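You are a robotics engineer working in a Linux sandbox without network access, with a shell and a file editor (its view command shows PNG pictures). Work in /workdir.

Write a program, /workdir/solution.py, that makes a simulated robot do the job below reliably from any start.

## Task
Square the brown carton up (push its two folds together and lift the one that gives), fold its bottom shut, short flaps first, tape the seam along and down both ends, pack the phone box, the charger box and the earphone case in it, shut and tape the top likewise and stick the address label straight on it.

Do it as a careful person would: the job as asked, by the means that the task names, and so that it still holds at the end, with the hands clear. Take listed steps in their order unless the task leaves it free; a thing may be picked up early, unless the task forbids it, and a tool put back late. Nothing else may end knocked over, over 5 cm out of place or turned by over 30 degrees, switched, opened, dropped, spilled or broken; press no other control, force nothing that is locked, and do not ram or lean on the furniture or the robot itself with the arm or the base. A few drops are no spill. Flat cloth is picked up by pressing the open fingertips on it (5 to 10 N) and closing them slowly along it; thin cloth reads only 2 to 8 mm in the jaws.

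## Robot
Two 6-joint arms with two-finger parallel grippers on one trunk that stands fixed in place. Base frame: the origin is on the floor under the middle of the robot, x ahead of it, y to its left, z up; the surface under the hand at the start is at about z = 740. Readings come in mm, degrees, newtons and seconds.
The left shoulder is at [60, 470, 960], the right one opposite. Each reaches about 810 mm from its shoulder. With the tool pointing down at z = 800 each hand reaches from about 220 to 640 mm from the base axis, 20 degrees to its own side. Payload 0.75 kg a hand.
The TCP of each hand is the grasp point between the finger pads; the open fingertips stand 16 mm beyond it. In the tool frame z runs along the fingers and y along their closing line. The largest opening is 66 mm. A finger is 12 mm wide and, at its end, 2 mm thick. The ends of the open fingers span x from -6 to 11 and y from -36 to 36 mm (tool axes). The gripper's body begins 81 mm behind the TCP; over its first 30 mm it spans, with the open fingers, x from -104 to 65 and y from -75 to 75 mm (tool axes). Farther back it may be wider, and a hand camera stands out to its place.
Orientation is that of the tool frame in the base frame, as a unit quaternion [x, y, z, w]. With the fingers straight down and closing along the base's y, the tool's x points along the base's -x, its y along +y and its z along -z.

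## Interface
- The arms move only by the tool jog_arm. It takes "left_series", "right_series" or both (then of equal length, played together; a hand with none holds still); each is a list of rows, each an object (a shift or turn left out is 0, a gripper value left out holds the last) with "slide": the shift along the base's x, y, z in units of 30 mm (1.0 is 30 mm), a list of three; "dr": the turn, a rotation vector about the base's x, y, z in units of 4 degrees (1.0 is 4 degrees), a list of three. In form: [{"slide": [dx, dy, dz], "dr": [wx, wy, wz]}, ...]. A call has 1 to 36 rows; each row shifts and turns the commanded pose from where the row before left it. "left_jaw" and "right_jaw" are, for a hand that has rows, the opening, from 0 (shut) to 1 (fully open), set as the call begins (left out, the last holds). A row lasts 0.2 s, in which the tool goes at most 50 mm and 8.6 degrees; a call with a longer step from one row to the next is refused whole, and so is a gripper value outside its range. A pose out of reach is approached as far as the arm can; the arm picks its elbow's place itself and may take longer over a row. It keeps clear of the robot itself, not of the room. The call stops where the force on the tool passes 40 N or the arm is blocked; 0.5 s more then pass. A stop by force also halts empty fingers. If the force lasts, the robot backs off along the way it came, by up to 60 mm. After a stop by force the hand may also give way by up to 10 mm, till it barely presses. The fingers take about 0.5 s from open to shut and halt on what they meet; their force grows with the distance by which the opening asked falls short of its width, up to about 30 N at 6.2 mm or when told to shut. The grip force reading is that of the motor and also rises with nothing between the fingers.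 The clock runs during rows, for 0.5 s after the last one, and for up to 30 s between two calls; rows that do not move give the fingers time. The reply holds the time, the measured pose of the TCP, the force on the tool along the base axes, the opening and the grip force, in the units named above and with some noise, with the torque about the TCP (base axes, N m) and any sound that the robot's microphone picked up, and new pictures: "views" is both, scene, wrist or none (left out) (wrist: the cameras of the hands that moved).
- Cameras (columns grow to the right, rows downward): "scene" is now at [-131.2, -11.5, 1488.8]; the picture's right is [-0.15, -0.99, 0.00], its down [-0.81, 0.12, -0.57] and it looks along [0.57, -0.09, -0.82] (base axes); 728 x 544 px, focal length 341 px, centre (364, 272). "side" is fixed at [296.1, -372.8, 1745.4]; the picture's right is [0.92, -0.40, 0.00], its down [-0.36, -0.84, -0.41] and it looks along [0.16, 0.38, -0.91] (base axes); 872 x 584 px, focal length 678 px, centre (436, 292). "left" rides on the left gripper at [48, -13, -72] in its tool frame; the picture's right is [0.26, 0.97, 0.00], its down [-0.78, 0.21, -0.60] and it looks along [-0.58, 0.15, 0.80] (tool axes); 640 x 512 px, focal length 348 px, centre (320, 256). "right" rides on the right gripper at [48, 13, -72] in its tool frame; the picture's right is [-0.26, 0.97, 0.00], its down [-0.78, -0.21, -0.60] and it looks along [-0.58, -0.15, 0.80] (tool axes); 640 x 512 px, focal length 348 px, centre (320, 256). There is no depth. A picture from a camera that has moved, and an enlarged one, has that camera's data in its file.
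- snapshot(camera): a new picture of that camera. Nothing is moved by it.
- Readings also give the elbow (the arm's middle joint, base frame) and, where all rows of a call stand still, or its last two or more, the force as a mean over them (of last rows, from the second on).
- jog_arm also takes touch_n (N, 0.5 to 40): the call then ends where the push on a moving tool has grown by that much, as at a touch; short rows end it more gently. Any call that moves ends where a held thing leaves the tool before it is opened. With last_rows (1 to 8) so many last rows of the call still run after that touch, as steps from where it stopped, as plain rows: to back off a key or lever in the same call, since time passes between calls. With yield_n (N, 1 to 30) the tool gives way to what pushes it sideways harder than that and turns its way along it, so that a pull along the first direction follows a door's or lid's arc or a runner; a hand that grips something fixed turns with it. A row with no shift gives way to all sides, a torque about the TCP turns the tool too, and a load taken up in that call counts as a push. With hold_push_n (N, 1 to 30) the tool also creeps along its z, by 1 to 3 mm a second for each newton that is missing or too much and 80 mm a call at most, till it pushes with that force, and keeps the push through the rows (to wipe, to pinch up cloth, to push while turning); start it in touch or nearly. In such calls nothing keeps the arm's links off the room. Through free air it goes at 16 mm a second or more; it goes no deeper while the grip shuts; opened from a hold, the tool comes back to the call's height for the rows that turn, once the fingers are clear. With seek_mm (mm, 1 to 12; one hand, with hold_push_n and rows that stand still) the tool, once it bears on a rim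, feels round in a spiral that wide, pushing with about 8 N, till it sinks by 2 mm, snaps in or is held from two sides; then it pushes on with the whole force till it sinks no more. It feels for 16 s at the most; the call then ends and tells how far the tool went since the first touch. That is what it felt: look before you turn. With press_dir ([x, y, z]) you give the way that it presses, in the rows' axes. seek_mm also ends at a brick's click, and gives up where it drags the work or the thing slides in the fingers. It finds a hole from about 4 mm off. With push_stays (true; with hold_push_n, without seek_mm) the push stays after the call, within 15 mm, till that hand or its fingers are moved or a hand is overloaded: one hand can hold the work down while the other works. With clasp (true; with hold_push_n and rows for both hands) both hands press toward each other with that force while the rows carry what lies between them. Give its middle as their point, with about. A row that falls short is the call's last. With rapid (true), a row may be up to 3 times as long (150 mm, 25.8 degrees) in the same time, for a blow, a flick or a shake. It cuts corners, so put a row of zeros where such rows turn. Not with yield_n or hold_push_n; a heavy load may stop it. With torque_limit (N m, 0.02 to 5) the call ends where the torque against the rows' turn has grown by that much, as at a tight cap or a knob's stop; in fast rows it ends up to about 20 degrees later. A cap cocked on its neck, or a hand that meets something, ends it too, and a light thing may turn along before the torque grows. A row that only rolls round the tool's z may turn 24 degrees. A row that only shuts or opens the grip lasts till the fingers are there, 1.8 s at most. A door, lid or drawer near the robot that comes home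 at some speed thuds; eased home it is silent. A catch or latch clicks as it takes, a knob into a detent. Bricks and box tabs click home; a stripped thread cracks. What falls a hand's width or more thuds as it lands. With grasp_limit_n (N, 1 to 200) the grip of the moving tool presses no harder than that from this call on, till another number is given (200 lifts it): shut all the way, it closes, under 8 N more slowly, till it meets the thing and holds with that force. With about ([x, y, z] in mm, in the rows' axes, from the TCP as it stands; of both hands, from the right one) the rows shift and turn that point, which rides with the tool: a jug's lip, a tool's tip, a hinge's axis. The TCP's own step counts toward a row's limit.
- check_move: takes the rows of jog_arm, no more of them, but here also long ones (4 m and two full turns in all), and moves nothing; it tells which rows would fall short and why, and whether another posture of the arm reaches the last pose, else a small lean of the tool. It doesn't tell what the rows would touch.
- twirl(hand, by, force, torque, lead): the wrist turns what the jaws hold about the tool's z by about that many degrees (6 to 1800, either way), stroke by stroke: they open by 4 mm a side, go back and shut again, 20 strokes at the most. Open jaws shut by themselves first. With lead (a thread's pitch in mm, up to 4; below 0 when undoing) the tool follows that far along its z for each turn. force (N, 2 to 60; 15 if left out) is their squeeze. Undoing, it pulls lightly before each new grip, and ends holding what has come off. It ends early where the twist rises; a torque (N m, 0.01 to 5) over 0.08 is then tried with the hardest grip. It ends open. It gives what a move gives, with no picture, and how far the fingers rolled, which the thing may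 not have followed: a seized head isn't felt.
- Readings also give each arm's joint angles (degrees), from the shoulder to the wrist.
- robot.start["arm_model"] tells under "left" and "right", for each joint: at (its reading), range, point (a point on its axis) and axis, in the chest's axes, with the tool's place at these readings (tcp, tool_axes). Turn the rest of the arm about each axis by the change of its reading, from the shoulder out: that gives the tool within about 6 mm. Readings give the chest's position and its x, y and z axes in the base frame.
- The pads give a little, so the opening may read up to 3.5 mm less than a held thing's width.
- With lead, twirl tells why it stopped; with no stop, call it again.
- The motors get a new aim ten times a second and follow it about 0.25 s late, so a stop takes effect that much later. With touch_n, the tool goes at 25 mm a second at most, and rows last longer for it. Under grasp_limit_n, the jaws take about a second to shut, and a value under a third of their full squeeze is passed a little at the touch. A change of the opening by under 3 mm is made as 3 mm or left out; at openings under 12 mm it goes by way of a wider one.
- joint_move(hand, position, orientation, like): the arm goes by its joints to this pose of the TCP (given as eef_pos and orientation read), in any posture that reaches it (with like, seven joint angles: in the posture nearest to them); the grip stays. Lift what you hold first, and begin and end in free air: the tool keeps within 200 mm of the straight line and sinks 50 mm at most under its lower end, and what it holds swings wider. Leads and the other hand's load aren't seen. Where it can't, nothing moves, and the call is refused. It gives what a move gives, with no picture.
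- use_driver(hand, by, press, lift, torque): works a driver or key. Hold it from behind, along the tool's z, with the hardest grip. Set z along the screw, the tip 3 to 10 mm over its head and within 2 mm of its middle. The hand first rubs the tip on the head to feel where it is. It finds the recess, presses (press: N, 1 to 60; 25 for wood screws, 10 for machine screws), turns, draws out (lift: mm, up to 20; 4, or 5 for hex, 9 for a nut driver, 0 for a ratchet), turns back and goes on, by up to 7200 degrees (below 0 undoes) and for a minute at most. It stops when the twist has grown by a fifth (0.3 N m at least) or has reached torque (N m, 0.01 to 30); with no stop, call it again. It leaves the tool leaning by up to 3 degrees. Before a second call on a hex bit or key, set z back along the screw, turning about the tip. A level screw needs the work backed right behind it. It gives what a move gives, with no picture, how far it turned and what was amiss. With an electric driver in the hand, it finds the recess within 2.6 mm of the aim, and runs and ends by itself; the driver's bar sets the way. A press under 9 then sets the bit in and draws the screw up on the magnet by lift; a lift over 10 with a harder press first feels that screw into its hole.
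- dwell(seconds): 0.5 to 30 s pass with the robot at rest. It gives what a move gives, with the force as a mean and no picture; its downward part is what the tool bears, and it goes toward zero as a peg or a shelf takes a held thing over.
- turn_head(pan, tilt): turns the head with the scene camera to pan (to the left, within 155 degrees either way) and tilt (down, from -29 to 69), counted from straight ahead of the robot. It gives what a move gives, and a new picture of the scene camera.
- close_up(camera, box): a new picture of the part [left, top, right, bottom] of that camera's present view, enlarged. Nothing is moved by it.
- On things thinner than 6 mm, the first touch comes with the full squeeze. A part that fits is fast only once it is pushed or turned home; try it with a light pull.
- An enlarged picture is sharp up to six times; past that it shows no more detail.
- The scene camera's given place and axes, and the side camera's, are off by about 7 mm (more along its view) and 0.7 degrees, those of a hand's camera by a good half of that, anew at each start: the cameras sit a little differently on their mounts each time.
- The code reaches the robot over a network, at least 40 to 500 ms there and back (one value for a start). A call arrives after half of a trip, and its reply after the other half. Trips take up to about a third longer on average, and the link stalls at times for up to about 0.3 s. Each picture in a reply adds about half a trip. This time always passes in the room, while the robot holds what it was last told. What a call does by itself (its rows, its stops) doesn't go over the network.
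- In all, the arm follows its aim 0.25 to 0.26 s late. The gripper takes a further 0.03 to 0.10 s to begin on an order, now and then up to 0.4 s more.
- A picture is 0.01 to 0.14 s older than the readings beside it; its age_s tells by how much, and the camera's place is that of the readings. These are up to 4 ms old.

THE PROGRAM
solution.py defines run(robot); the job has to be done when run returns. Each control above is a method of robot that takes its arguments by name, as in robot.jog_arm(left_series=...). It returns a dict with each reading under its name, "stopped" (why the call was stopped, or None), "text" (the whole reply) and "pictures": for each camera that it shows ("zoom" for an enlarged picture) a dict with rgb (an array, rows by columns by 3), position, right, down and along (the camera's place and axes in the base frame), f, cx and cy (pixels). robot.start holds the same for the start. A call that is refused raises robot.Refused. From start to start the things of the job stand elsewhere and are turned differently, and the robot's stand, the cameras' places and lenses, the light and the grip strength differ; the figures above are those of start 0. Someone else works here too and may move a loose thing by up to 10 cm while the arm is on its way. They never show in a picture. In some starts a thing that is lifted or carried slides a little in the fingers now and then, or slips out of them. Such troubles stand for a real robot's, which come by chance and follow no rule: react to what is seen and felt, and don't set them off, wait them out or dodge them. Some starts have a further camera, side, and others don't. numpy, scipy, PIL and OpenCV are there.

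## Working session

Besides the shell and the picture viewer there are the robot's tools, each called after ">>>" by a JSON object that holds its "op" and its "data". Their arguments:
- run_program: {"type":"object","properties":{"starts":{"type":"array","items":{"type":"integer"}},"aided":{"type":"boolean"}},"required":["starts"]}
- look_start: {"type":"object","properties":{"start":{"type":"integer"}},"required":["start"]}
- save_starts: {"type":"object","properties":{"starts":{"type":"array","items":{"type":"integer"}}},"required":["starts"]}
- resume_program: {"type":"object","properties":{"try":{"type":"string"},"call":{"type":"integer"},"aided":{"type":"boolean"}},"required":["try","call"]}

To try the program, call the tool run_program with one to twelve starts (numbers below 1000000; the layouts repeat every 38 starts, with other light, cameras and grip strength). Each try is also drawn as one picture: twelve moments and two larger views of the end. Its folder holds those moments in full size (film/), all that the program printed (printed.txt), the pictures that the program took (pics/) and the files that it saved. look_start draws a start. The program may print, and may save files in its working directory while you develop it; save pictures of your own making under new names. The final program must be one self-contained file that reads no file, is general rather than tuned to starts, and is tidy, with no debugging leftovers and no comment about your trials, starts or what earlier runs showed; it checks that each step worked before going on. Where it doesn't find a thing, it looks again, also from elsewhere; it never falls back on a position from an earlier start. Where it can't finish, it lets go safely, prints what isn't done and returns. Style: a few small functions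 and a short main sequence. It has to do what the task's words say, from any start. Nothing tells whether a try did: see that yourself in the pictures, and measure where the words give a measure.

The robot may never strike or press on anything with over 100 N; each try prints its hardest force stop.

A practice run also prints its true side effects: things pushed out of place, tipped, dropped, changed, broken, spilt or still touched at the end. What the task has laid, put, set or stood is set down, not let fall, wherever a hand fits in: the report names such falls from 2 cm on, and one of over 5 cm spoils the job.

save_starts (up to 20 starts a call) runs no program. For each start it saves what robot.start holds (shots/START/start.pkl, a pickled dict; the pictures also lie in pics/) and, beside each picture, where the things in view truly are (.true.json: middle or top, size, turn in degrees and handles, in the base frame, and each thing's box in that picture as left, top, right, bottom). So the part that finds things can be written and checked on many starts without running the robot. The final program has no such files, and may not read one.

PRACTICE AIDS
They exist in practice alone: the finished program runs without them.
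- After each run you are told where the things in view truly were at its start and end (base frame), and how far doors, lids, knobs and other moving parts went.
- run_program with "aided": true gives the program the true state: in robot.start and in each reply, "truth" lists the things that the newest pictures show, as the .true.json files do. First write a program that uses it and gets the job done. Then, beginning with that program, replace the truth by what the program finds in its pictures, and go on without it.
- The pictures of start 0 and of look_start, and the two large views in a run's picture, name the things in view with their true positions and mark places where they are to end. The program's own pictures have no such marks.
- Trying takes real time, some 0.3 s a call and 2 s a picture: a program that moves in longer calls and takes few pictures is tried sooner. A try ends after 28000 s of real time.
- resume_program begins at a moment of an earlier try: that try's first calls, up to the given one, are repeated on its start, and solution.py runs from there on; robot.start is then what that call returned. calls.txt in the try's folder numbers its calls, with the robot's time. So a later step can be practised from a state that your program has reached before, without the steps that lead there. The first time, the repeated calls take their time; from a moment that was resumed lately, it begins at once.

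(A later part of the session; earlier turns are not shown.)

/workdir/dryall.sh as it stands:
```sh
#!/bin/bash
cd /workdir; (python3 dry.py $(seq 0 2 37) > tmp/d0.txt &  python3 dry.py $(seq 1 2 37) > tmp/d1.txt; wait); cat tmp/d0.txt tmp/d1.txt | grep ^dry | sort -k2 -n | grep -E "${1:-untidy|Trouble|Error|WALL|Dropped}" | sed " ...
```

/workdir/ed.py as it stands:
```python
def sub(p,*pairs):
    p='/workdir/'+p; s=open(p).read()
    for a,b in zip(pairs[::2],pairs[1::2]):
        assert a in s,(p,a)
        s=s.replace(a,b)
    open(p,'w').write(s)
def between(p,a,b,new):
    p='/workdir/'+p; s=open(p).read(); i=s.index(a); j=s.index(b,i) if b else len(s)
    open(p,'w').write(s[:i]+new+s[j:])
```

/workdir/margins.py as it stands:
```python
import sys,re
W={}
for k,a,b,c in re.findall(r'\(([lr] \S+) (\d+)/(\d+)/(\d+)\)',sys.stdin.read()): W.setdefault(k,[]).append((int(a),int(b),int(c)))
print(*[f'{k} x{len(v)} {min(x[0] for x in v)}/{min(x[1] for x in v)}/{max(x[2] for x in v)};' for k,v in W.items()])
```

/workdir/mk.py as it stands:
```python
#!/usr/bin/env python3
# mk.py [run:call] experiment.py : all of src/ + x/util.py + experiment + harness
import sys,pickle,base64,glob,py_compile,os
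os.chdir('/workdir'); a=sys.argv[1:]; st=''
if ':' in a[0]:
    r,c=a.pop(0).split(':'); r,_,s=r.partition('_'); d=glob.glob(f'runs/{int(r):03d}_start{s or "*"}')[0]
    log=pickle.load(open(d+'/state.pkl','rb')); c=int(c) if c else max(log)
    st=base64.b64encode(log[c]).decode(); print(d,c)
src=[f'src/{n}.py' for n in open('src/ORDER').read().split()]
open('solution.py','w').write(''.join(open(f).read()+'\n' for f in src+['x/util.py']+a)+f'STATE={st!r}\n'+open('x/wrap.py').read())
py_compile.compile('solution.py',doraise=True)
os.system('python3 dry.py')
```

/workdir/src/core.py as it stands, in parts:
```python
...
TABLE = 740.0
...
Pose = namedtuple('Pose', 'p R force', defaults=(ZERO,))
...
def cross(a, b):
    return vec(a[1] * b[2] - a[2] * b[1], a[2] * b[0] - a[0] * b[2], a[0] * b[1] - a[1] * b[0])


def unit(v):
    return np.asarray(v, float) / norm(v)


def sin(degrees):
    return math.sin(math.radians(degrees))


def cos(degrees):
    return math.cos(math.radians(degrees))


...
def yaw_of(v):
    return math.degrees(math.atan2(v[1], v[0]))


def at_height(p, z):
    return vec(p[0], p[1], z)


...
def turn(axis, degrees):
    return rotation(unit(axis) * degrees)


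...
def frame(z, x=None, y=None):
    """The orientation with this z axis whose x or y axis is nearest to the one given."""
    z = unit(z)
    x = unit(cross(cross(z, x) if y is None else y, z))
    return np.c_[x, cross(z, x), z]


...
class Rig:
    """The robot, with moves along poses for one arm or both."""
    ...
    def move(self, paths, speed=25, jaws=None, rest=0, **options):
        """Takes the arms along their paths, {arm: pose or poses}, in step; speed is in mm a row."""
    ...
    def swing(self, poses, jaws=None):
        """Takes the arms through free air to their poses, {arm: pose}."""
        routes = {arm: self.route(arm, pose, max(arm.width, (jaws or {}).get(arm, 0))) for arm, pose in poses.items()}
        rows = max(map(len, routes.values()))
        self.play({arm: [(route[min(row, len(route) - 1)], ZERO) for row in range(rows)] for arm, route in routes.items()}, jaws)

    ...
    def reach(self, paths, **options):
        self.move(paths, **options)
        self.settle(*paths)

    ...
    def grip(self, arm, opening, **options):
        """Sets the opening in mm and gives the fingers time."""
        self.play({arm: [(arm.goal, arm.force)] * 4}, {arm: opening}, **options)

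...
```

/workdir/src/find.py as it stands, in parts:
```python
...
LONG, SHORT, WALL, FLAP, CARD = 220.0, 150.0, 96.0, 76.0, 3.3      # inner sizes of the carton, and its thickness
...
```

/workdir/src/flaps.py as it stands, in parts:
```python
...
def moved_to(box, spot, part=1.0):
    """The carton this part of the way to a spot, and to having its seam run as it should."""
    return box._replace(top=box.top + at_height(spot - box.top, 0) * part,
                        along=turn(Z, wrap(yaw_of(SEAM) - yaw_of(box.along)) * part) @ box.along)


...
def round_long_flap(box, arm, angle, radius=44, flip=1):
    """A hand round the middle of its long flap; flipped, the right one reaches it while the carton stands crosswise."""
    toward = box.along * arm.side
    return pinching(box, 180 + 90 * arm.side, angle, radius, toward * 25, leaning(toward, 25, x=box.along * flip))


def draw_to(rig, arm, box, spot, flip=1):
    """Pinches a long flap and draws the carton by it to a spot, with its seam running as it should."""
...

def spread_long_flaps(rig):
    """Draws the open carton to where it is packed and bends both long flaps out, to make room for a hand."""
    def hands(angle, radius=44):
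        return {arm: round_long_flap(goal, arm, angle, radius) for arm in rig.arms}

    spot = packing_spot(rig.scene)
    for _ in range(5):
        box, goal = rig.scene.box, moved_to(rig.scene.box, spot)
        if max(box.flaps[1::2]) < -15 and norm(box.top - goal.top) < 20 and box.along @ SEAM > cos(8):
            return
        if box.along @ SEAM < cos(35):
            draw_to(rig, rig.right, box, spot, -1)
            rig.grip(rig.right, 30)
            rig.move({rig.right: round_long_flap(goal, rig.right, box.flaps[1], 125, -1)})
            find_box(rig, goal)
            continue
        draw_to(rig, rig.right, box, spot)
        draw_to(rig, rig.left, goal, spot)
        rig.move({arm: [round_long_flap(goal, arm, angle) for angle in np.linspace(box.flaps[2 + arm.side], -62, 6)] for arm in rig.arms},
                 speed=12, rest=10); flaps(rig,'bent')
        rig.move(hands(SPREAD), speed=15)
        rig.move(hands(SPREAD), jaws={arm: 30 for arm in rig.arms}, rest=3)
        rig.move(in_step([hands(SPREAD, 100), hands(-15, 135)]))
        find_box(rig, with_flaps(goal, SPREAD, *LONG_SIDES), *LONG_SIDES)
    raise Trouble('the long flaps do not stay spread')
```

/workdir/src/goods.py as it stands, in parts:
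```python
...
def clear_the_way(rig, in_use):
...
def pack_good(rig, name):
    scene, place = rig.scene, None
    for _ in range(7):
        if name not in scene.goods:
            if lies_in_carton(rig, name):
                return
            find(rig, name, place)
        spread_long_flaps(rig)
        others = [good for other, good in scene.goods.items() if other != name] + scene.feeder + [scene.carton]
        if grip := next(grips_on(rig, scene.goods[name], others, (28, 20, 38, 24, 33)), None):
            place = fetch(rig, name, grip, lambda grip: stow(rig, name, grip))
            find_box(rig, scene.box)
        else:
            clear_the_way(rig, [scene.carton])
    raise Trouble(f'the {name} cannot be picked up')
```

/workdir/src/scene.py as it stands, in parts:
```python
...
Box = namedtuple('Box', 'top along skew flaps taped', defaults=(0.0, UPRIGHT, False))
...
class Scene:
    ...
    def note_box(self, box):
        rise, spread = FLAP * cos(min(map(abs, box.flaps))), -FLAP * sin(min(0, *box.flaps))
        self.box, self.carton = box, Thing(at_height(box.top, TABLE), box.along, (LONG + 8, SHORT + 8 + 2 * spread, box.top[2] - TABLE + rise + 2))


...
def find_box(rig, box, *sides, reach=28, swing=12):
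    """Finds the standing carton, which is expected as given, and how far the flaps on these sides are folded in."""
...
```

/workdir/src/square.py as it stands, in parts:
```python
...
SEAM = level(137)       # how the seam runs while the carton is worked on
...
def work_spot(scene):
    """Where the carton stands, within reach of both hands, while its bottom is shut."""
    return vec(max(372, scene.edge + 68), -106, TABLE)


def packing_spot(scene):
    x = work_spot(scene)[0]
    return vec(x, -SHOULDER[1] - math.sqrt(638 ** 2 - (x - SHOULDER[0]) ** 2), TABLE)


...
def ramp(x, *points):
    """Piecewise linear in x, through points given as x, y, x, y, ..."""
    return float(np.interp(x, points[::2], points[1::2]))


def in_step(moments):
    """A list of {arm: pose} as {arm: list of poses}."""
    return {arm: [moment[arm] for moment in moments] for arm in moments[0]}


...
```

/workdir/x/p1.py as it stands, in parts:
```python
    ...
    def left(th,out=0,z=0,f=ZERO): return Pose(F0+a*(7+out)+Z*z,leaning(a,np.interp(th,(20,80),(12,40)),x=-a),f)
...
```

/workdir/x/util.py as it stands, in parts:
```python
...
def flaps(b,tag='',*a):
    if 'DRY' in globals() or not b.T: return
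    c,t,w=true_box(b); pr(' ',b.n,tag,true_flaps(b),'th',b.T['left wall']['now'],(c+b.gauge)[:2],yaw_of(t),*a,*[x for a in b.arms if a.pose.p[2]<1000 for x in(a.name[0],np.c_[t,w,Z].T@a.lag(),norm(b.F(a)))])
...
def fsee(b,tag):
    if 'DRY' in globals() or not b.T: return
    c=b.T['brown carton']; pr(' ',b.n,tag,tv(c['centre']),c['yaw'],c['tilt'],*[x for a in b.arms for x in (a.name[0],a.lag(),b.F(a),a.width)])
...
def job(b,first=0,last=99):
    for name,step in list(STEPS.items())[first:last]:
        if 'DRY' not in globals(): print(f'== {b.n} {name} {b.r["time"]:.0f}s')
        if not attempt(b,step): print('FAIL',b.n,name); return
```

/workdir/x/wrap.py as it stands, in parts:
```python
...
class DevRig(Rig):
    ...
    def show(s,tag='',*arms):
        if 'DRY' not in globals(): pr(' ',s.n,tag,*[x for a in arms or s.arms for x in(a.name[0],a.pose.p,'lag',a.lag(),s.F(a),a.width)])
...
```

```bash
cd /workdir && cat > x/dbg.py <<'EOF'
@hook
def _clear_the_way(old,b,z):
    print('clear',{k[:4]:(g.centre[:2],round(yaw_of(g.along))) for k,g in b.scene.goods.items()}, b.scene.box and b.scene.box.top, b.left.offsets)
    old(b,z)
    print(' ->',{k[:4]:(g.centre[:2],round(yaw_of(g.along))) for k,g in b.scene.goods.items()}, b.scene.edge,b.scene.mat,b.scene.label)
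def main(b): job(b)
EOF
./mk.py x/dbg.py >/dev/null; FUZZ=1 python3 dry.py 30 | cut -c1-330
```

```text
clear {'phon': (array([320.,  80.]), -88), 'char': (array([402., 164.]), -78), 'earp': (array([484.,  23.]), -1)} None [ 1.6 -0.6  0.   4.2  2.5  2.7]
 -> {'char': (array([402., 164.]), -78), 'phon': (array([315., 150.]), -88), 'earp': (array([465.,  50.]), 90)} 235 215.0 Thing(centre=array([585.,  80., 740.]), along=array([1., 0., 0.]), size=(114, 76, 75))
clear {'char': (array([402., 164.]), -78), 'phon': (array([315., 150.]), -88), 'earp': (array([465.,  50.]), 90)} None [ 1.6 -0.6  0.   4.2  2.5  2.7]
 -> {'char': (array([402., 164.]), -78), 'phon': (array([315., 150.]), -88), 'earp': (array([465.,  50.]), 90)} 235 215.0 Thing(centre=array([585.,  80., 740.]), along=array([1., 0., 0.]), size=(114, 76, 75))
clear {'earp': (array([465.,  50.]), 90)} [377.5 -80.2 837.6] [ 1.6 -0.6  0.   4.2  2.5  2.7]
 -> {'earp': (array([465.,  50.]), 90)} 235 215.0 Thing(centre=array([585.,  80., 740.]), along=array([1., 0., 0.]), size=(114, 76, 75))
clear {'earp': (array([465.,  50.]), 90)} [377.5 -80.2 837.6] [ 1.6 -0.6  0.   4.2  2.5  2.7]
 -> {'earp': (array([465.,  50.]), 90)} 235 215.0 Thing(centre=array([585.,  80., 740.]), along=array([1., 0., 0.]), size=(114, 76, 75))
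clear {'earp': (array([465.,  50.]), 90)} [377.5 -80.2 837.6] [ 1.6 -0.6  0.   4.2  2.5  2.7]
 -> {'earp': (array([465.,  50.]), 90)} 235 215.0 Thing(centre=array([585.,  80., 740.]), along=array([1., 0., 0.]), size=(114, 76, 75))
clear {'earp': (array([465.,  50.]), 90)} [377.5 -80.2 837.6] [ 1.6 -0.6  0.   4.2  2.5  2.7]
 -> {'earp': (array([465.,  50.]), 90)} 235 215.0 Thing(centre=array([585.,  80., 740.]), along=array([1., 0., 0.]), size=(114, 76, 75))
clear {'earp': (array([465.,  50.]), 90)} [377.5 -80.2 837.6] [ 1.6 -0.6  0.   4.2  2.5  2.7]
 -> {'earp': (array([465.,  50.]), 90)} 235 215.0 Thing(centre=array([585.,  80., 740.]), along=array([1., 0., 0.]), size=(114, 76, 75))
clear {'earp': (array([465.,  50.]), 90)} [377.5 -80.2 837.6] [ 1.6 -0.6  0.   4.2  2.5  2.7]
 -> {'earp': (array([465.,  50.]), 90)} 235 215.0 Thing(centre=array([585.,  80., 740.]), along=array([1., 0., 0.]), size=(114, 76, 75))
clear {'earp': (array([465.,  50.]), 90)} [377.5 -80.2 837.6] [ 1.6 -0.6  0.   4.2  2.5  2.7]
 -> {'earp': (array([465.,  50.]), 90)} 235 215.0 Thing(centre=array([585.,  80., 740.]), along=array([1., 0., 0.]), size=(114, 76, 75))
Trouble: the earphone case cannot be picked up
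dry 30 Trouble('the earphone case cannot be picked up') pack_good:1535 < attempt:2313 < dev_trouble:2466 < attempt:2316 < job:2471 240 (l views_of 41/95/15) (untidy [('earp', 'pack')])
```

```bash
cd /workdir && cat > tmp/e.py <<'EOF'
from ed import *
sub('src/flaps.py','''def spread_long_flaps(rig):''','''def shift_carton(rig, spot):
    box, right = rig.scene.box, rig.right
    flip = -1 if box.along @ SEAM < cos(35) else 1
    draw_to(rig, right, box, spot, flip)
    rig.grip(right, 30)
    rig.move({right: round_long_flap(moved_to(box, spot), right, box.flaps[1], 125, flip)})
    find_box(rig, moved_to(box, spot))


def spread_long_flaps(rig):''',
'''            draw_to(rig, rig.right, box, spot, -1)
            rig.grip(rig.right, 30)
            rig.move({rig.right: round_long_flap(goal, rig.right, box.flaps[1], 125, -1)})
            find_box(rig, goal)
''','''            shift_carton(rig, spot)
''')
sub('src/goods.py','''        else:
            clear_the_way(rig, [scene.carton])
''','''        else:
            shift_carton(rig, packing_spot(scene) + 8 * cross(Z, SEAM))
            clear_the_way(rig, [scene.carton])
''')
EOF
PYTHONPATH=. python3 tmp/e.py; ./mk.py x/m1.py; FUZZ=1 ./dryall.sh;  FUZZ=2 ./dryall.sh
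```

```text
dry 25 ok 401 (l views_of 41/95/15)
l views_of x38 40/94/15; l turn_over x10 107/17/170; l bend_flap x2 109/9/73; l push_short_flaps x1 42/58/11; l stow x1 44/53/31;
done
l turn_over x5 107/18/169; l views_of x38 40/94/15; l stow x2 42/53/36; l bend_flap x3 108/10/73;
done
```

```bash
cd /workdir && grep -h turn_over tmp/d0.txt tmp/d1.txt | cut -c1-100; cat > x/dbg.py <<'EOF'
@hook
def _turn_over(old,b):
    Q={a:[] for a in b.arms}
    pl=Rig.play
    def play(s,tr,*a,**k):
        for arm,t in tr.items(): Q[arm]+= [q for q,f in t]
        return pl(s,tr,*a,**k)
    Rig.play=play
    y=yaw_of(b.scene.box.along); p=b.scene.box.top
    old(b); Rig.play=pl
    q=np.array(Q[b.left]); print(p,round(y)); print(q[::4].round())
    raise Exception
def main(b): job(b)
EOF
./mk.py x/dbg.py >/dev/null; n=$(grep -h turn_over tmp/d0.txt tmp/d1.txt | head -1 | cut -d' ' -f2); FUZZ=2 python3 dry.py $n
```

```text
dry 0 ok 399 (l turn_over 107/18/169) (l views_of 41/95/15)
dry 20 ok 389 (l turn_over 107/20/165) (l views_of 41/94/15)
dry 9 ok 374 (l turn_over 107/18/167) (l views_of 41/94/15)
dry 17 ok 389 (l turn_over 107/20/163) (l views_of 41/94/15)
dry 37 ok 407 (l turn_over 107/19/164) (l views_of 41/95/15)
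[ 364.1 -102.3  912. ] 143
[[ -10.  -23.  113.    7.   91.  -11.]
 [   2.  -16.  117.   34.   78.   -3.]
 [  15.   -8.  121.   62.   66.    5.]
 [  27.   -1.  125.   89.   53.   13.]
 [  39.    7.  129.  117.   41.   21.]
 [  50.   16.  130.  141.   32.   23.]
 [  53.   25.  122.  148.   32.   19.]
 [  54.   25.  121.  148.   31.   20.]
 [  54.   22.  121.  144.   28.   24.]
 [  54.   15.  120.  133.   22.   36.]
 [  54.    9.  117.  114.   18.   56.]
 [  56.   10.  122.  154.   22.    4.]
 [  57.   13.  125.  168.   33.  -23.]
 [  56.   16.  126.  168.   44.  -38.]
 [  54.   19.  126.  163.   53.  -50.]
 [  51.   22.  125.  154.   59.  -61.]
 [  47.   24.  122.  144.   62.  -71.]
 [  44.   24.  119.  133.   61.  -79.]
 [  42.   23.  116.  121.   57.  -85.]
 [  41.   21.  113.  110.   51.  -89.]
 [  42.   18.  110.   99.   44.  -91.]
 [  45.   15.  108.   87.   35.  -91.]
 [  49.   13.  107.   71.   25.  -87.]
 [  49.   17.  110.   88.   23. -105.]
 [  49.   23.  112.  105.   24. -124.]
 [  49.   29.  113.  118.   27. -139.]
 [  49.   34.  112.  125.   29. -146.]
 [  49.   34.  112.  125.   29. -147.]
 [  46.   29.  122.  129.   33. -153.]
 [  46.   20.  125.  119.   30. -142.]
 [  45.   12.  126.  105.   27. -127.]]
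dry 0 Exception() _turn_over:2491 < attempt:2320 < job:2478 177 (l turn_over 107/18/169)
```

```bash
cd /workdir && cat > src/flip.py <<'EOF'
# ---------------------------------------------------------------- turning over

FORK = 44.0     # the opening with which a hand takes an upright edge of the carton


def corner_of(box):
    """From the carton's middle to its upright edge on the left."""
    return box.along * (LONG / 2 + CARD) + cross(box.along, Z) * (SHORT / 2 + CARD)


def turn_over(rig):
    """Takes the carton by two opposite upright edges, rolls it over their diagonal and sets it down again."""
    def hands(box, height, part, force=0.0, out=0.0):
        corner, bisector = corner_of(box), unit(box.along + cross(box.along, Z))
        R, pitch = turn(corner, -180 * part), ramp(part, 0, 28, 1, -35)
        return {arm: Pose(at_height(box.top, height) + R @ (corner - bisector * (FORK / 2 - out)) * arm.side,
                          R @ frame(-unit(corner) * arm.side * cos(pitch) - Z * sin(pitch), x=Z), -R @ unit(corner) * arm.side * force)
                for arm in rig.arms}

    box, goal = rig.scene.box, moved_to(rig.scene.box, work_spot(rig.scene))
    start, high, end = box.top[2] - 58, TABLE + 225, TABLE + 60
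    rig.swing(hands(box, start + 40, 0, out=60), jaws={arm: FORK for arm in rig.arms})
    rig.reach(hands(box, start, 0, out=15)); rig.show('near')
    rig.move(in_step([hands(box, start, 0), hands(box, start, 0, 7)]), speed=6, rest=2); fsee(rig,'clasp')
    roll = [hands(goal, high, part, 7) for part in np.linspace(0, 1, 13)]
    rig.move(in_step([hands(box, start + 24, 0, 7), *roll, hands(goal, end + 20, 1, 7)]), speed=12); fsee(rig,'low')
    rig.move(hands(goal, end - 4, 1, 7), speed=6); fsee(rig,'down')
    rig.move(in_step([hands(goal, end, 1), hands(goal, end + 5, 1, out=45), hands(goal, end + 120, 1, out=70)]), speed=12); fsee(rig,'free')
    rig.scene.note_box(Box(at_height(goal.top, TABLE + CARD / 2 + WALL), turn(corner_of(goal), 180) @ goal.along))
    find_box(rig, rig.scene.box, reach=40, swing=16)
EOF
./mk.py x/m1.py; FUZZ=2 ./dryall.sh
```

```text
dry 25 ok 401 (l views_of 41/95/15)
l views_of x38 40/94/15; l stow x2 42/53/36; l bend_flap x3 108/10/73;
done
```

```bash
cd /workdir && ls runs | tail -3 && tail -c 300 solution.py && grep -n "^def main" solution.py
```

```text
135_start34
135_start6
135_start9
txt').read().split('\n'); print('\n'.join(L[-30:] if STATE else [l for l in L if l.startswith(('FAIL','STOP','RETRY'))]+L[-3:]))
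def where(e): return ' < '.join(f'{f.name}:{f.lineno}' for f in traceback.extract_tb(e.__traceback__)[:0:-1] if f.name not in('<lambda>','play','call','steps_of','main'))
2478:def main(b): job(b)
```

>>> {"op": "run_program", "data": {"starts": [6,11,13,2,5,15,16,17], "aided": true}}

```text
start 6: the program ran to its end; ended at 1471 s after 636 calls; force stops 0; side effects: none; picture: runs/136_start6/film.png
truly, at the start (base frame, mm): phone box middle [396.0, 95.0, 757.0], turned 29.0 degrees; brown carton inside top [288.0, -143.0, 818.0], turned -74.0 degrees; charger box middle [507.0, -89.0, 757.0], turned 143.0 degrees; earphone case middle [361.0, 210.0, 752.0], turned -65.0 degrees; address label middle [585.0, 89.0, 815.0], turned -86.0 degrees; brown carton back wall middle [369.0, -276.0, 751.0], turned to 178.0 degrees (shut 90.0, open 0.0); label feeder middle [611.0, 91.0, 777.0], turned -86.0 degrees; brown carton back bottom flap middle [286.0, -299.0, 751.0], turned to 0.0 degrees (shut 90.0, open 0.0); brown carton back top flap middle [452.0, -252.0, 751.0], turned to 0.0 degrees (shut 90.0, open 0.0); brown carton left top flap middle [399.0, -75.0, 748.0], turned to 0.0 degrees (shut 90.0, open 0.0); brown carton left wall middle [319.0, -97.0, 748.0], turned to 2.0 degrees (shut 90.0, open 0.0); brown carton front bottom flap middle [246.0, -155.0, 742.0], turned to 0.0 degrees (shut 90.0, open 0.0); brown carton front top flap middle [412.0, -108.0, 742.0], turned to 0.0 degrees (shut 90.0, open 0.0); brown carton left bottom flap middle [240.0, -120.0, 748.0], turned to 0.0 degrees (shut 90.0, open 0.0); white test lead middle [380.0, 389.0, 742.0]; yellow test lead middle [275.0, 387.0, 743.0]
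truly, at the end (base frame, mm): brown carton middle [315.0, -158.0, 790.0], turned 137.0 degrees; phone box middle [413.0, -91.0, 764.0], turned 137.0 degrees; brown carton inside top [367.0, -101.0, 748.0], turned 137.0 degrees; charger box middle [352.0, -141.0, 763.0], turned 46.0 degrees; earphone case middle [390.0, -80.0, 793.0], turned 46.0 degrees; address label middle [343.0, -118.0, 840.0], turned -133.0 degrees; yellow banana plug middle [297.0, 534.0, 746.0], turned 0.0 degrees; yellow banana plug middle [253.0, 534.0, 746.0], turned 0.0 degrees; white usb plug middle [358.0, 532.0, 744.0], turned 0.0 degrees; white usb plug middle [402.0, 531.0, 744.0], turned 0.0 degrees; yellow test lead middle [275.0, 387.0, 743.0]; blue tape gun middle [428.0, -439.0, 769.0], turned 10.0 degrees; white test lead middle [380.0, 389.0, 742.0]; bench meter middle [550.0, 650.0, 790.0], turned -90.0 degrees
truly, parts that move: brown carton back wall turns from 90 (shut) to 0 (open) degrees: 178 at the start, 45 to 178 on the way, 92.6 at the end; brown carton back bottom flap turns from 90 (shut) to 0 (open) degrees: 0 at the start, -19.9 to 90.5 on the way, 90 at the end; brown carton back top flap turns from 90 (shut) to 0 (open) degrees: 0 at the start, -62.6 to 90.4 on the way, 90.3 at the end; brown carton left top flap turns from 90 (shut) to 0 (open) degrees: 0 at the start, 0 to 132.9 on the way, 90 at the end; brown carton left wall turns from 90 (shut) to 0 (open) degrees: 2 at the start, 2 to 135 on the way, 87.4 at the end; brown carton front bottom flap turns from 90 (shut) to 0 (open) degrees: 0 at the start, -6.2 to 90.4 on the way, 90 at the end; brown carton front top flap turns from 90 (shut) to 0 (open) degrees: 0 at the start, -61.4 to 90.4 on the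 way, 90.3 at the end; brown carton left bottom flap turns from 90 (shut) to 0 (open) degrees: 0 at the start, 0 to 150.8 on the way, 89.7 at the end
635 box [368 -100] 137 2 [75 88 98 89] 34 e [0 1] 0 th 87 [-20 -2 8 -1]
label [-3 2 0]

start 11: the program ran to its end; ended at 1647 s after 700 calls; force stops 0; side effects: none; picture: runs/136_start11/film.png
truly, at the start (base frame, mm): brown carton middle [480.0, -85.0, 742.0], turned -117.0 degrees; phone box middle [334.0, 153.0, 757.0], turned -175.0 degrees; brown carton inside top [442.0, -66.0, 818.0], turned -117.0 degrees; charger box middle [506.0, 230.0, 757.0], turned 85.0 degrees; earphone case middle [329.0, 42.0, 752.0], turned 42.0 degrees; address label middle [561.0, 123.0, 815.0], turned -90.0 degrees; brown carton left bottom flap middle [422.0, -17.0, 748.0], turned to 0.0 degrees (shut 90.0, open 0.0); brown carton back bottom flap middle [335.0, -180.0, 751.0], turned to 0.0 degrees (shut 90.0, open 0.0); brown carton front bottom flap middle [403.0, -46.0, 742.0], turned to 0.0 degrees (shut 90.0, open 0.0); brown carton back wall middle [413.0, -219.0, 751.0], turned to 178.0 degrees (shut 90.0, open 0.0); label feeder middle [587.0, 123.0, 777.0], turned -90.0 degrees; brown carton left wall middle [496.0, -54.0, 748.0], turned to 2.0 degrees (shut 90.0, open 0.0); yellow test lead middle [325.0, 386.0, 743.0]; brown carton back top flap middle [490.0, -258.0, 751.0], turned to 0.0 degrees (shut 90.0, open 0.0); white test lead middle [430.0, 389.0, 742.0]; brown carton front top flap middle [557.0, -124.0, 742.0], turned to 0.0 degrees (shut 90.0, open 0.0)
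truly, at the end (base frame, mm): brown carton middle [320.0, -154.0, 790.0], turned 138.0 degrees; phone box middle [413.0, -83.0, 764.0], turned 137.0 degrees; brown carton inside top [371.0, -97.0, 748.0], turned 138.0 degrees; charger box middle [351.0, -132.0, 763.0], turned 46.0 degrees; earphone case middle [389.0, -72.0, 793.0], turned 48.0 degrees; address label middle [347.0, -109.0, 840.0], turned -131.0 degrees; yellow banana plug middle [303.0, 533.0, 746.0], turned 0.0 degrees; yellow banana plug middle [347.0, 533.0, 746.0], turned 0.0 degrees; white usb plug middle [408.0, 531.0, 744.0], turned 0.0 degrees; yellow test lead middle [325.0, 386.0, 743.0]; blue tape gun middle [457.0, -502.0, 769.0], turned 14.0 degrees; white usb plug middle [452.0, 531.0, 744.0], turned 0.0 degrees; white test lead middle [430.0, 389.0, 742.0]
truly, parts that move: brown carton left bottom flap turns from 90 (shut) to 0 (open) degrees: 0 at the start, 0 to 152 on the way, 89.7 at the end; brown carton back bottom flap turns from 90 (shut) to 0 (open) degrees: 0 at the start, -39.4 to 90.5 on the way, 90 at the end; brown carton front bottom flap turns from 90 (shut) to 0 (open) degrees: 0 at the start, -3.9 to 90.4 on the way, 90 at the end; brown carton back wall turns from 90 (shut) to 0 (open) degrees: 178 at the start, 45 to 178 on the way, 92.4 at the end; brown carton left wall turns from 90 (shut) to 0 (open) degrees: 2 at the start, 2 to 135 on the way, 87.6 at the end; brown carton back top flap turns from 90 (shut) to 0 (open) degrees: 0 at the start, -59.6 to 90.5 on the way, 90.3 at the end; brown carton front top flap turns from 90 (shut) to 0 (open) degrees: 0 at the start, -60.1 to 90.4 on the way, 90.3 at the end; brown carton left top flap turns from 90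 (shut) to 0 (open) degrees: 0 at the start, -0.6 to 133 on the way, 90 at the end
699 box [370 -99] 137 2 [81 90 86 91] 36 e [-3 0] -1 th 88 [-14 -1 -4 1]
label [-3 6 1]

start 13: the program ran to its end; ended at 1490 s after 611 calls; force stops 0; side effects: none; picture: runs/136_start13/film.png
truly, at the start (base frame, mm): brown carton middle [396.0, -171.0, 742.0], turned -106.0 degrees; phone box middle [314.0, 112.0, 757.0], turned 102.0 degrees; brown carton inside top [356.0, -160.0, 818.0], turned -106.0 degrees; charger box middle [349.0, 233.0, 757.0], turned 100.0 degrees; earphone case middle [421.0, 101.0, 752.0], turned -113.0 degrees; address label middle [561.0, 189.0, 815.0], turned -114.0 degrees; brown carton left wall middle [406.0, -137.0, 748.0], turned to 2.0 degrees (shut 90.0, open 0.0); brown carton front bottom flap middle [313.0, -148.0, 742.0], turned to 0.0 degrees (shut 90.0, open 0.0); brown carton left bottom flap middle [326.0, -115.0, 748.0], turned to 0.0 degrees (shut 90.0, open 0.0); brown carton back wall middle [356.0, -315.0, 751.0], turned to 178.0 degrees (shut 90.0, open 0.0); label feeder middle [584.0, 178.0, 777.0], turned -114.0 degrees; brown carton back bottom flap middle [273.0, -292.0, 751.0], turned to 0.0 degrees (shut 90.0, open 0.0); brown carton left top flap middle [485.0, -159.0, 748.0], turned to 0.0 degrees (shut 90.0, open 0.0); brown carton front top flap middle [480.0, -194.0, 742.0], turned to 0.0 degrees (shut 90.0, open 0.0); yellow test lead middle [325.0, 387.0, 743.0]; brown carton back top flap middle [439.0, -339.0, 751.0], turned to 0.0 degrees (shut 90.0, open 0.0)
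truly, at the end (base frame, mm): brown carton middle [319.0, -154.0, 790.0], turned 139.0 degrees; phone box middle [411.0, -86.0, 764.0], turned -44.0 degrees; brown carton inside top [370.0, -96.0, 748.0], turned 139.0 degrees; charger box middle [353.0, -138.0, 763.0], turned 50.0 degrees; earphone case middle [391.0, -77.0, 793.0], turned -42.0 degrees; address label middle [350.0, -110.0, 840.0], turned -131.0 degrees; yellow banana plug middle [303.0, 534.0, 746.0], turned 0.0 degrees; yellow banana plug middle [347.0, 534.0, 746.0], turned 0.0 degrees; white usb plug middle [408.0, 532.0, 744.0], turned 0.0 degrees; yellow test lead middle [325.0, 387.0, 743.0]; white usb plug middle [452.0, 531.0, 744.0], turned 0.0 degrees; white test lead middle [430.0, 389.0, 742.0]; blue tape gun middle [520.0, -499.0, 769.0], turned 19.0 degrees
truly, parts that move: brown carton left wall turns from 90 (shut) to 0 (open) degrees: 2 at the start, 2 to 135 on the way, 87.4 at the end; brown carton front bottom flap turns from 90 (shut) to 0 (open) degrees: 0 at the start, -5.8 to 90.4 on the way, 90 at the end; brown carton left bottom flap turns from 90 (shut) to 0 (open) degrees: 0 at the start, 0 to 150.4 on the way, 89.7 at the end; brown carton back wall turns from 90 (shut) to 0 (open) degrees: 178 at the start, 45 to 178 on the way, 92.6 at the end; brown carton back bottom flap turns from 90 (shut) to 0 (open) degrees: 0 at the start, -39.3 to 90.5 on the way, 90 at the end; brown carton left top flap turns from 90 (shut) to 0 (open) degrees: 0 at the start, -1.4 to 132.9 on the way, 90 at the end; brown carton front top flap turns from 90 (shut) to 0 (open) degrees: 0 at the start, -61.1 to 90.4 on the way, 90.3 at the end; brown carton back top flap turns from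 90 (shut) to 0 (open) degrees: 0 at the start, -60 to 90.5 on the way, 90.3 at the end
610 box [366 -98] 138 3 [84 90 82 89] 34 e [-1 0] -1 th 87 [-11 0 -8 -1]
label [1 4 1]

start 2: the program ran to its end; ended at 1516 s after 658 calls; force stops 0; side effects: none; picture: runs/136_start2/film.png
truly, at the start (base frame, mm): brown carton middle [352.0, -118.0, 742.0], turned -75.0 degrees; phone box middle [354.0, 132.0, 757.0], turned -112.0 degrees; brown carton inside top [312.0, -129.0, 818.0], turned -75.0 degrees; charger box middle [511.0, 186.0, 757.0], turned -168.0 degrees; earphone case middle [473.0, 65.0, 752.0], turned 96.0 degrees; address label middle [629.0, 101.0, 815.0], turned -61.0 degrees; brown carton left bottom flap middle [264.0, -106.0, 748.0], turned to 0.0 degrees (shut 90.0, open 0.0); brown carton front bottom flap middle [269.0, -141.0, 742.0], turned to 0.0 degrees (shut 90.0, open 0.0); brown carton left wall middle [343.0, -84.0, 748.0], turned to 2.0 degrees (shut 90.0, open 0.0); brown carton left top flap middle [423.0, -63.0, 748.0], turned to 0.0 degrees (shut 90.0, open 0.0); brown carton back bottom flap middle [307.0, -285.0, 751.0], turned to 0.0 degrees (shut 90.0, open 0.0); brown carton front top flap middle [436.0, -96.0, 742.0], turned to 0.0 degrees (shut 90.0, open 0.0); brown carton back wall middle [391.0, -263.0, 751.0], turned to 178.0 degrees (shut 90.0, open 0.0); yellow test lead middle [325.0, 386.0, 743.0]; brown carton back top flap middle [474.0, -241.0, 751.0], turned to 0.0 degrees (shut 90.0, open 0.0); white test lead middle [430.0, 389.0, 742.0]
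truly, at the end (base frame, mm): brown carton middle [313.0, -148.0, 790.0], turned 134.0 degrees; phone box middle [415.0, -83.0, 764.0], turned 134.0 degrees; brown carton inside top [369.0, -95.0, 748.0], turned 134.0 degrees; charger box middle [350.0, -131.0, 763.0], turned -137.0 degrees; earphone case middle [391.0, -74.0, 793.0], turned 136.0 degrees; address label middle [343.0, -109.0, 840.0], turned -136.0 degrees; yellow banana plug middle [303.0, 533.0, 746.0], turned 0.0 degrees; yellow banana plug middle [347.0, 533.0, 746.0], turned 0.0 degrees; white usb plug middle [408.0, 531.0, 744.0], turned 0.0 degrees; yellow test lead middle [325.0, 386.0, 743.0]; white usb plug middle [452.0, 531.0, 744.0], turned 0.0 degrees; white test lead middle [430.0, 389.0, 742.0]; blue tape gun middle [495.0, -477.0, 769.0], turned -2.0 degrees
truly, parts that move: brown carton left bottom flap turns from 90 (shut) to 0 (open) degrees: 0 at the start, -0.3 to 150.8 on the way, 89.7 at the end; brown carton front bottom flap turns from 90 (shut) to 0 (open) degrees: 0 at the start, -7.2 to 90.4 on the way, 90 at the end; brown carton left wall turns from 90 (shut) to 0 (open) degrees: 2 at the start, 2 to 135 on the way, 87.5 at the end; brown carton left top flap turns from 90 (shut) to 0 (open) degrees: 0 at the start, -0.7 to 133 on the way, 90 at the end; brown carton back bottom flap turns from 90 (shut) to 0 (open) degrees: 0 at the start, -19.5 to 90.5 on the way, 90 at the end; brown carton front top flap turns from 90 (shut) to 0 (open) degrees: 0 at the start, -60.5 to 90.4 on the way, 90.3 at the end; brown carton back wall turns from 90 (shut) to 0 (open) degrees: 178 at the start, 45 to 178 on the way, 92.5 at the end; brown carton back top flap turns from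 90 (shut) to 0 (open) degrees: 0 at the start, -59.1 to 90.5 on the way, 90.3 at the end
657 box [364 -93] 134 2 [82 90 88 90] 36 e [0 0] 0 th 88 [-13 0 -2 0]
label [-3 3 0]

start 5: the program ran to its end; ended at 1524 s after 693 calls; force stops 0; side effects: none; picture: runs/136_start5/film.png
truly, at the start (base frame, mm): brown carton middle [453.0, -129.0, 742.0], turned -84.0 degrees; phone box middle [297.0, 137.0, 757.0], turned 84.0 degrees; brown carton inside top [411.0, -134.0, 818.0], turned -84.0 degrees; charger box middle [415.0, 207.0, 757.0], turned -87.0 degrees; earphone case middle [478.0, 84.0, 752.0], turned 155.0 degrees; address label middle [604.0, 146.0, 815.0], turned -95.0 degrees; brown carton left bottom flap middle [367.0, -103.0, 748.0], turned to 0.0 degrees (shut 90.0, open 0.0); brown carton front bottom flap middle [367.0, -138.0, 742.0], turned to 0.0 degrees (shut 90.0, open 0.0); brown carton left wall middle [449.0, -95.0, 748.0], turned to 2.0 degrees (shut 90.0, open 0.0); yellow test lead middle [325.0, 386.0, 743.0]; brown carton back bottom flap middle [383.0, -288.0, 751.0], turned to 0.0 degrees (shut 90.0, open 0.0); white test lead middle [430.0, 389.0, 742.0]; brown carton left top flap middle [531.0, -86.0, 748.0], turned to 0.0 degrees (shut 90.0, open 0.0); label feeder middle [630.0, 143.0, 777.0], turned -95.0 degrees; brown carton back wall middle [468.0, -279.0, 751.0], turned to 178.0 degrees (shut 90.0, open 0.0); brown carton front top flap middle [539.0, -120.0, 742.0], turned to 0.0 degrees (shut 90.0, open 0.0)
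truly, at the end (base frame, mm): brown carton middle [325.0, -158.0, 790.0], turned 138.0 degrees; phone box middle [426.0, -91.0, 764.0], turned -44.0 degrees; charger box middle [359.0, -140.0, 763.0], turned -134.0 degrees; earphone case middle [396.0, -85.0, 793.0], turned 138.0 degrees; address label middle [352.0, -121.0, 840.0], turned -133.0 degrees; yellow banana plug middle [303.0, 533.0, 746.0], turned 0.0 degrees; yellow banana plug middle [347.0, 533.0, 746.0], turned 0.0 degrees; white usb plug middle [408.0, 531.0, 744.0], turned 0.0 degrees; yellow test lead middle [325.0, 386.0, 743.0]; white usb plug middle [452.0, 531.0, 744.0], turned 0.0 degrees; white test lead middle [430.0, 389.0, 742.0]; blue tape gun middle [533.0, -522.0, 769.0], turned 7.0 degrees
truly, parts that move: brown carton left bottom flap turns from 90 (shut) to 0 (open) degrees: 0 at the start, 0 to 150.9 on the way, 89.7 at the end; brown carton front bottom flap turns from 90 (shut) to 0 (open) degrees: 0 at the start, -6.7 to 90.4 on the way, 90 at the end; brown carton left wall turns from 90 (shut) to 0 (open) degrees: 2 at the start, 2 to 135 on the way, 87.6 at the end; brown carton back bottom flap turns from 90 (shut) to 0 (open) degrees: 0 at the start, -25.6 to 90.5 on the way, 90 at the end; brown carton left top flap turns from 90 (shut) to 0 (open) degrees: 0 at the start, 0 to 132.9 on the way, 90 at the end; brown carton back wall turns from 90 (shut) to 0 (open) degrees: 178 at the start, 45 to 178 on the way, 92.4 at the end; brown carton front top flap turns from 90 (shut) to 0 (open) degrees: 0 at the start, -60.2 to 90.4 on the way, 90.3 at the end; brown carton back top flap turns from 90 (shut) to 0 (open) degrees: 0 at the start, -61.9 to 90.5 on the way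, 90.3 at the end
692 box [371 -100] 138 2 [81 88 100 90] 40 e [0 1] 0 th 88 [-14 -2 10 0]
label [-3 -1 -1]

start 15: the program ran to its end; ended at 1668 s after 692 calls; force stops 0; side effects: none; picture: runs/136_start15/film.png
truly, at the start (base frame, mm): phone box middle [309.0, 155.0, 757.0], turned -82.0 degrees; brown carton inside top [460.0, -73.0, 818.0], turned -155.0 degrees; charger box middle [494.0, 137.0, 757.0], turned 31.0 degrees; earphone case middle [297.0, 31.0, 752.0], turned 95.0 degrees; address label middle [590.0, 89.0, 815.0], turned -87.0 degrees; brown carton back wall middle [342.0, -174.0, 751.0], turned to 178.0 degrees (shut 90.0, open 0.0); brown carton back bottom flap middle [305.0, -96.0, 751.0], turned to 0.0 degrees (shut 90.0, open 0.0); brown carton back top flap middle [378.0, -253.0, 751.0], turned to 0.0 degrees (shut 90.0, open 0.0); brown carton left wall middle [509.0, -96.0, 748.0], turned to 2.0 degrees (shut 90.0, open 0.0); brown carton front bottom flap middle [441.0, -33.0, 742.0], turned to 0.0 degrees (shut 90.0, open 0.0); brown carton front top flap middle [514.0, -189.0, 742.0], turned to 0.0 degrees (shut 90.0, open 0.0); brown carton left bottom flap middle [475.0, -21.0, 748.0], turned to 0.0 degrees (shut 90.0, open 0.0); brown carton left top flap middle [544.0, -171.0, 748.0], turned to 0.0 degrees (shut 90.0, open 0.0); label feeder middle [616.0, 90.0, 777.0], turned -87.0 degrees; white test lead middle [430.0, 389.0, 742.0]; yellow test lead middle [325.0, 386.0, 743.0]
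truly, at the end (base frame, mm): brown carton middle [316.0, -159.0, 790.0], turned 137.0 degrees; phone box middle [418.0, -95.0, 764.0], turned -45.0 degrees; brown carton inside top [368.0, -103.0, 748.0], turned 137.0 degrees; charger box middle [354.0, -142.0, 763.0], turned 47.0 degrees; earphone case middle [388.0, -81.0, 791.0], turned 46.0 degrees; address label middle [342.0, -117.0, 840.0], turned -133.0 degrees; yellow banana plug middle [303.0, 533.0, 746.0], turned 0.0 degrees; yellow banana plug middle [347.0, 533.0, 746.0], turned 0.0 degrees; white usb plug middle [408.0, 531.0, 744.0], turned 0.0 degrees; yellow test lead middle [325.0, 386.0, 743.0]; blue tape gun middle [459.0, -453.0, 769.0], turned -5.0 degrees; white usb plug middle [452.0, 531.0, 744.0], turned 0.0 degrees; white test lead middle [430.0, 389.0, 742.0]
truly, parts that move: brown carton back wall turns from 90 (shut) to 0 (open) degrees: 178 at the start, 45 to 178 on the way, 92.6 at the end; brown carton back bottom flap turns from 90 (shut) to 0 (open) degrees: 0 at the start, -18 to 90.5 on the way, 90 at the end; brown carton back top flap turns from 90 (shut) to 0 (open) degrees: 0 at the start, -58.6 to 90.5 on the way, 90.3 at the end; brown carton left wall turns from 90 (shut) to 0 (open) degrees: 2 at the start, 2 to 135 on the way, 87.4 at the end; brown carton front bottom flap turns from 90 (shut) to 0 (open) degrees: 0 at the start, -5.2 to 90.4 on the way, 90 at the end; brown carton front top flap turns from 90 (shut) to 0 (open) degrees: 0 at the start, -59.6 to 90.4 on the way, 90.3 at the end; brown carton left bottom flap turns from 90 (shut) to 0 (open) degrees: 0 at the start, 0 to 151.3 on the way, 89.7 at the end; brown carton left top flap turns from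 90 (shut) to 0 (open) degrees: 0 at the start, -0.6 to 133 on the way, 90 at the end
691 box [370 -102] 137 3 [78 91 106 87] 34 e [0 0] 0 th 87 [-17 0 16 -3]
label [-4 4 0]

start 16: the program ran to its end; ended at 1503 s after 611 calls; force stops 0; side effects: none; picture: runs/136_start16/film.png
truly, at the start (base frame, mm): brown carton middle [415.0, -134.0, 742.0], turned -73.0 degrees; phone box middle [319.0, 158.0, 757.0], turned -105.0 degrees; brown carton inside top [375.0, -146.0, 818.0], turned -73.0 degrees; charger box middle [437.0, 48.0, 757.0], turned 81.0 degrees; earphone case middle [429.0, 203.0, 752.0], turned 58.0 degrees; address label middle [593.0, 107.0, 815.0], turned -76.0 degrees; brown carton front bottom flap middle [332.0, -159.0, 742.0], turned to 0.0 degrees (shut 90.0, open 0.0); brown carton left bottom flap middle [326.0, -124.0, 748.0], turned to 0.0 degrees (shut 90.0, open 0.0); brown carton left wall middle [405.0, -101.0, 748.0], turned to 2.0 degrees (shut 90.0, open 0.0); brown carton back bottom flap middle [375.0, -303.0, 751.0], turned to 0.0 degrees (shut 90.0, open 0.0); brown carton back wall middle [458.0, -278.0, 751.0], turned to 178.0 degrees (shut 90.0, open 0.0); brown carton left top flap middle [484.0, -77.0, 748.0], turned to 0.0 degrees (shut 90.0, open 0.0); brown carton front top flap middle [498.0, -110.0, 742.0], turned to 0.0 degrees (shut 90.0, open 0.0); brown carton back top flap middle [540.0, -253.0, 751.0], turned to 0.0 degrees (shut 90.0, open 0.0); blue tape gun middle [474.0, -463.0, 769.0], turned 17.0 degrees; yellow test lead middle [325.0, 387.0, 743.0]
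truly, at the end (base frame, mm): brown carton middle [318.0, -157.0, 790.0], turned 138.0 degrees; phone box middle [418.0, -91.0, 764.0], turned -43.0 degrees; brown carton inside top [370.0, -100.0, 748.0], turned 138.0 degrees; charger box middle [354.0, -138.0, 763.0], turned 47.0 degrees; earphone case middle [389.0, -78.0, 791.0], turned 138.0 degrees; address label middle [344.0, -116.0, 840.0], turned -132.0 degrees; yellow banana plug middle [303.0, 534.0, 746.0], turned 0.0 degrees; yellow banana plug middle [347.0, 534.0, 746.0], turned 0.0 degrees; white usb plug middle [408.0, 532.0, 744.0], turned 0.0 degrees; yellow test lead middle [325.0, 387.0, 743.0]; white usb plug middle [452.0, 531.0, 744.0], turned 0.0 degrees; blue tape gun middle [486.0, -449.0, 769.0], turned 20.0 degrees; white test lead middle [430.0, 389.0, 742.0]
truly, parts that move: brown carton front bottom flap turns from 90 (shut) to 0 (open) degrees: 0 at the start, -7.2 to 90.4 on the way, 90 at the end; brown carton left bottom flap turns from 90 (shut) to 0 (open) degrees: 0 at the start, 0 to 150.7 on the way, 89.7 at the end; brown carton left wall turns from 90 (shut) to 0 (open) degrees: 2 at the start, 2 to 135 on the way, 87.4 at the end; brown carton back bottom flap turns from 90 (shut) to 0 (open) degrees: 0 at the start, -23.1 to 90.5 on the way, 90 at the end; brown carton back wall turns from 90 (shut) to 0 (open) degrees: 178 at the start, 45 to 178 on the way, 92.6 at the end; brown carton left top flap turns from 90 (shut) to 0 (open) degrees: 0 at the start, -0.5 to 133 on the way, 90 at the end; brown carton front top flap turns from 90 (shut) to 0 (open) degrees: 0 at the start, -60.9 to 90.4 on the way, 90.3 at the end; brown carton back top flap turns from 90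 (shut) to 0 (open) degrees: 0 at the start, -57.9 to 90.5 on the way, 90.3 at the end
610 box [369 -100] 138 2 [77 85 95 87] 41 e [-1 1] 0 th 87 [-18 -5 5 -3]
label [-5 3 0]

start 17: the program ran to its end; ended at 1552 s after 680 calls; force stops 0; side effects: none; picture: runs/136_start17/film.png
truly, at the start (base frame, mm): phone box middle [331.0, 81.0, 757.0], turned -64.0 degrees; brown carton inside top [325.0, -179.0, 818.0], turned -97.0 degrees; charger box middle [450.0, 104.0, 757.0], turned -49.0 degrees; earphone case middle [599.0, 138.0, 752.0], turned 57.0 degrees; address label middle [556.0, 3.0, 815.0], turned -100.0 degrees; brown carton left wall middle [371.0, -149.0, 748.0], turned to 2.0 degrees (shut 90.0, open 0.0); brown carton left top flap middle [453.0, -159.0, 748.0], turned to 0.0 degrees (shut 90.0, open 0.0); brown carton left bottom flap middle [289.0, -139.0, 748.0], turned to 0.0 degrees (shut 90.0, open 0.0); brown carton front top flap middle [452.0, -194.0, 742.0], turned to 0.0 degrees (shut 90.0, open 0.0); brown carton front bottom flap middle [281.0, -173.0, 742.0], turned to 0.0 degrees (shut 90.0, open 0.0); brown carton back wall middle [348.0, -333.0, 751.0], turned to 178.0 degrees (shut 90.0, open 0.0); brown carton back top flap middle [434.0, -343.0, 751.0], turned to 0.0 degrees (shut 90.0, open 0.0); brown carton back bottom flap middle [263.0, -322.0, 751.0], turned to 0.0 degrees (shut 90.0, open 0.0); dust brush middle [418.0, 902.0, 790.0], turned -90.0 degrees; bench supply middle [595.0, 720.0, 810.0], turned -90.0 degrees; label feeder middle [582.0, -2.0, 777.0], turned -100.0 degrees
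truly, at the end (base frame, mm): brown carton middle [312.0, -148.0, 790.0], turned 138.0 degrees; phone box middle [402.0, -83.0, 764.0], turned 137.0 degrees; brown carton inside top [364.0, -92.0, 748.0], turned 138.0 degrees; charger box middle [485.0, 47.0, 757.0], turned -54.0 degrees; earphone case middle [599.0, 138.0, 752.0], turned 57.0 degrees; address label middle [556.0, 3.0, 815.0], turned -100.0 degrees; yellow banana plug middle [303.0, 434.0, 746.0], turned 0.0 degrees; yellow banana plug middle [347.0, 434.0, 746.0], turned 0.0 degrees; white usb plug middle [408.0, 432.0, 744.0], turned 0.0 degrees; white usb plug middle [452.0, 431.0, 744.0], turned 0.0 degrees; yellow test lead middle [325.0, 287.0, 743.0]; blue tape gun middle [506.0, -614.0, 769.0], turned -4.0 degrees; brown carton front top flap middle [299.0, -163.0, 871.0], turned to -32.3 degrees (shut 90.0, open 0.0); bench meter middle [600.0, 550.0, 790.0], turned -90.0 degrees; white test lead middle [430.0, 289.0, 742.0]; brown carton left top flap middle [445.0, -165.0, 872.0], turned to 0.0 degrees (shut 90.0, open 0.0)
truly, parts that move: brown carton left wall turns from 90 (shut) to 0 (open) degrees: 2 at the start, 2 to 135 on the way, 87.4 at the end; brown carton left top flap turns from 90 (shut) to 0 (open) degrees: 0 at the start, 0 to 0 on the way, 0 at the end; brown carton left bottom flap turns from 90 (shut) to 0 (open) degrees: 0 at the start, -0.2 to 150.9 on the way, 89.7 at the end; brown carton front top flap turns from 90 (shut) to 0 (open) degrees: 0 at the start, -62.2 to 4.4 on the way, -32.3 at the end; brown carton front bottom flap turns from 90 (shut) to 0 (open) degrees: 0 at the start, -5.5 to 90.4 on the way, 89.9 at the end; brown carton back wall turns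 from 90 (shut) to 0 (open) degrees: 178 at the start, 45 to 178 on the way, 92.6 at the end; brown carton back top flap turns from 90 (shut) to 0 (open) degrees: 0 at the start, -61.4 to 5.9 on the way, -28.9 at the end; brown carton back bottom flap turns from 90 (shut) to 0 (open) degrees: 0 at the start, -15.6 to 90.5 on the way, 89.9 at the end
RETRY 447 the charger box cannot be picked up pack_good:1536
RETRY 523 the charger box cannot be picked up pack_good:1536
RETRY 602 the charger box cannot be picked up pack_good:1536
RETRY 677 the charger box cannot be picked up pack_good:1536
FAIL 680 pack the charger box
  677 at l [277 522 1068] lag [3 -2 -8] [0 0 0] 66 r [279 -524 1063] lag [1 4 -3] [2 0 -5] 30
FAIL 680 pack the charger box
```

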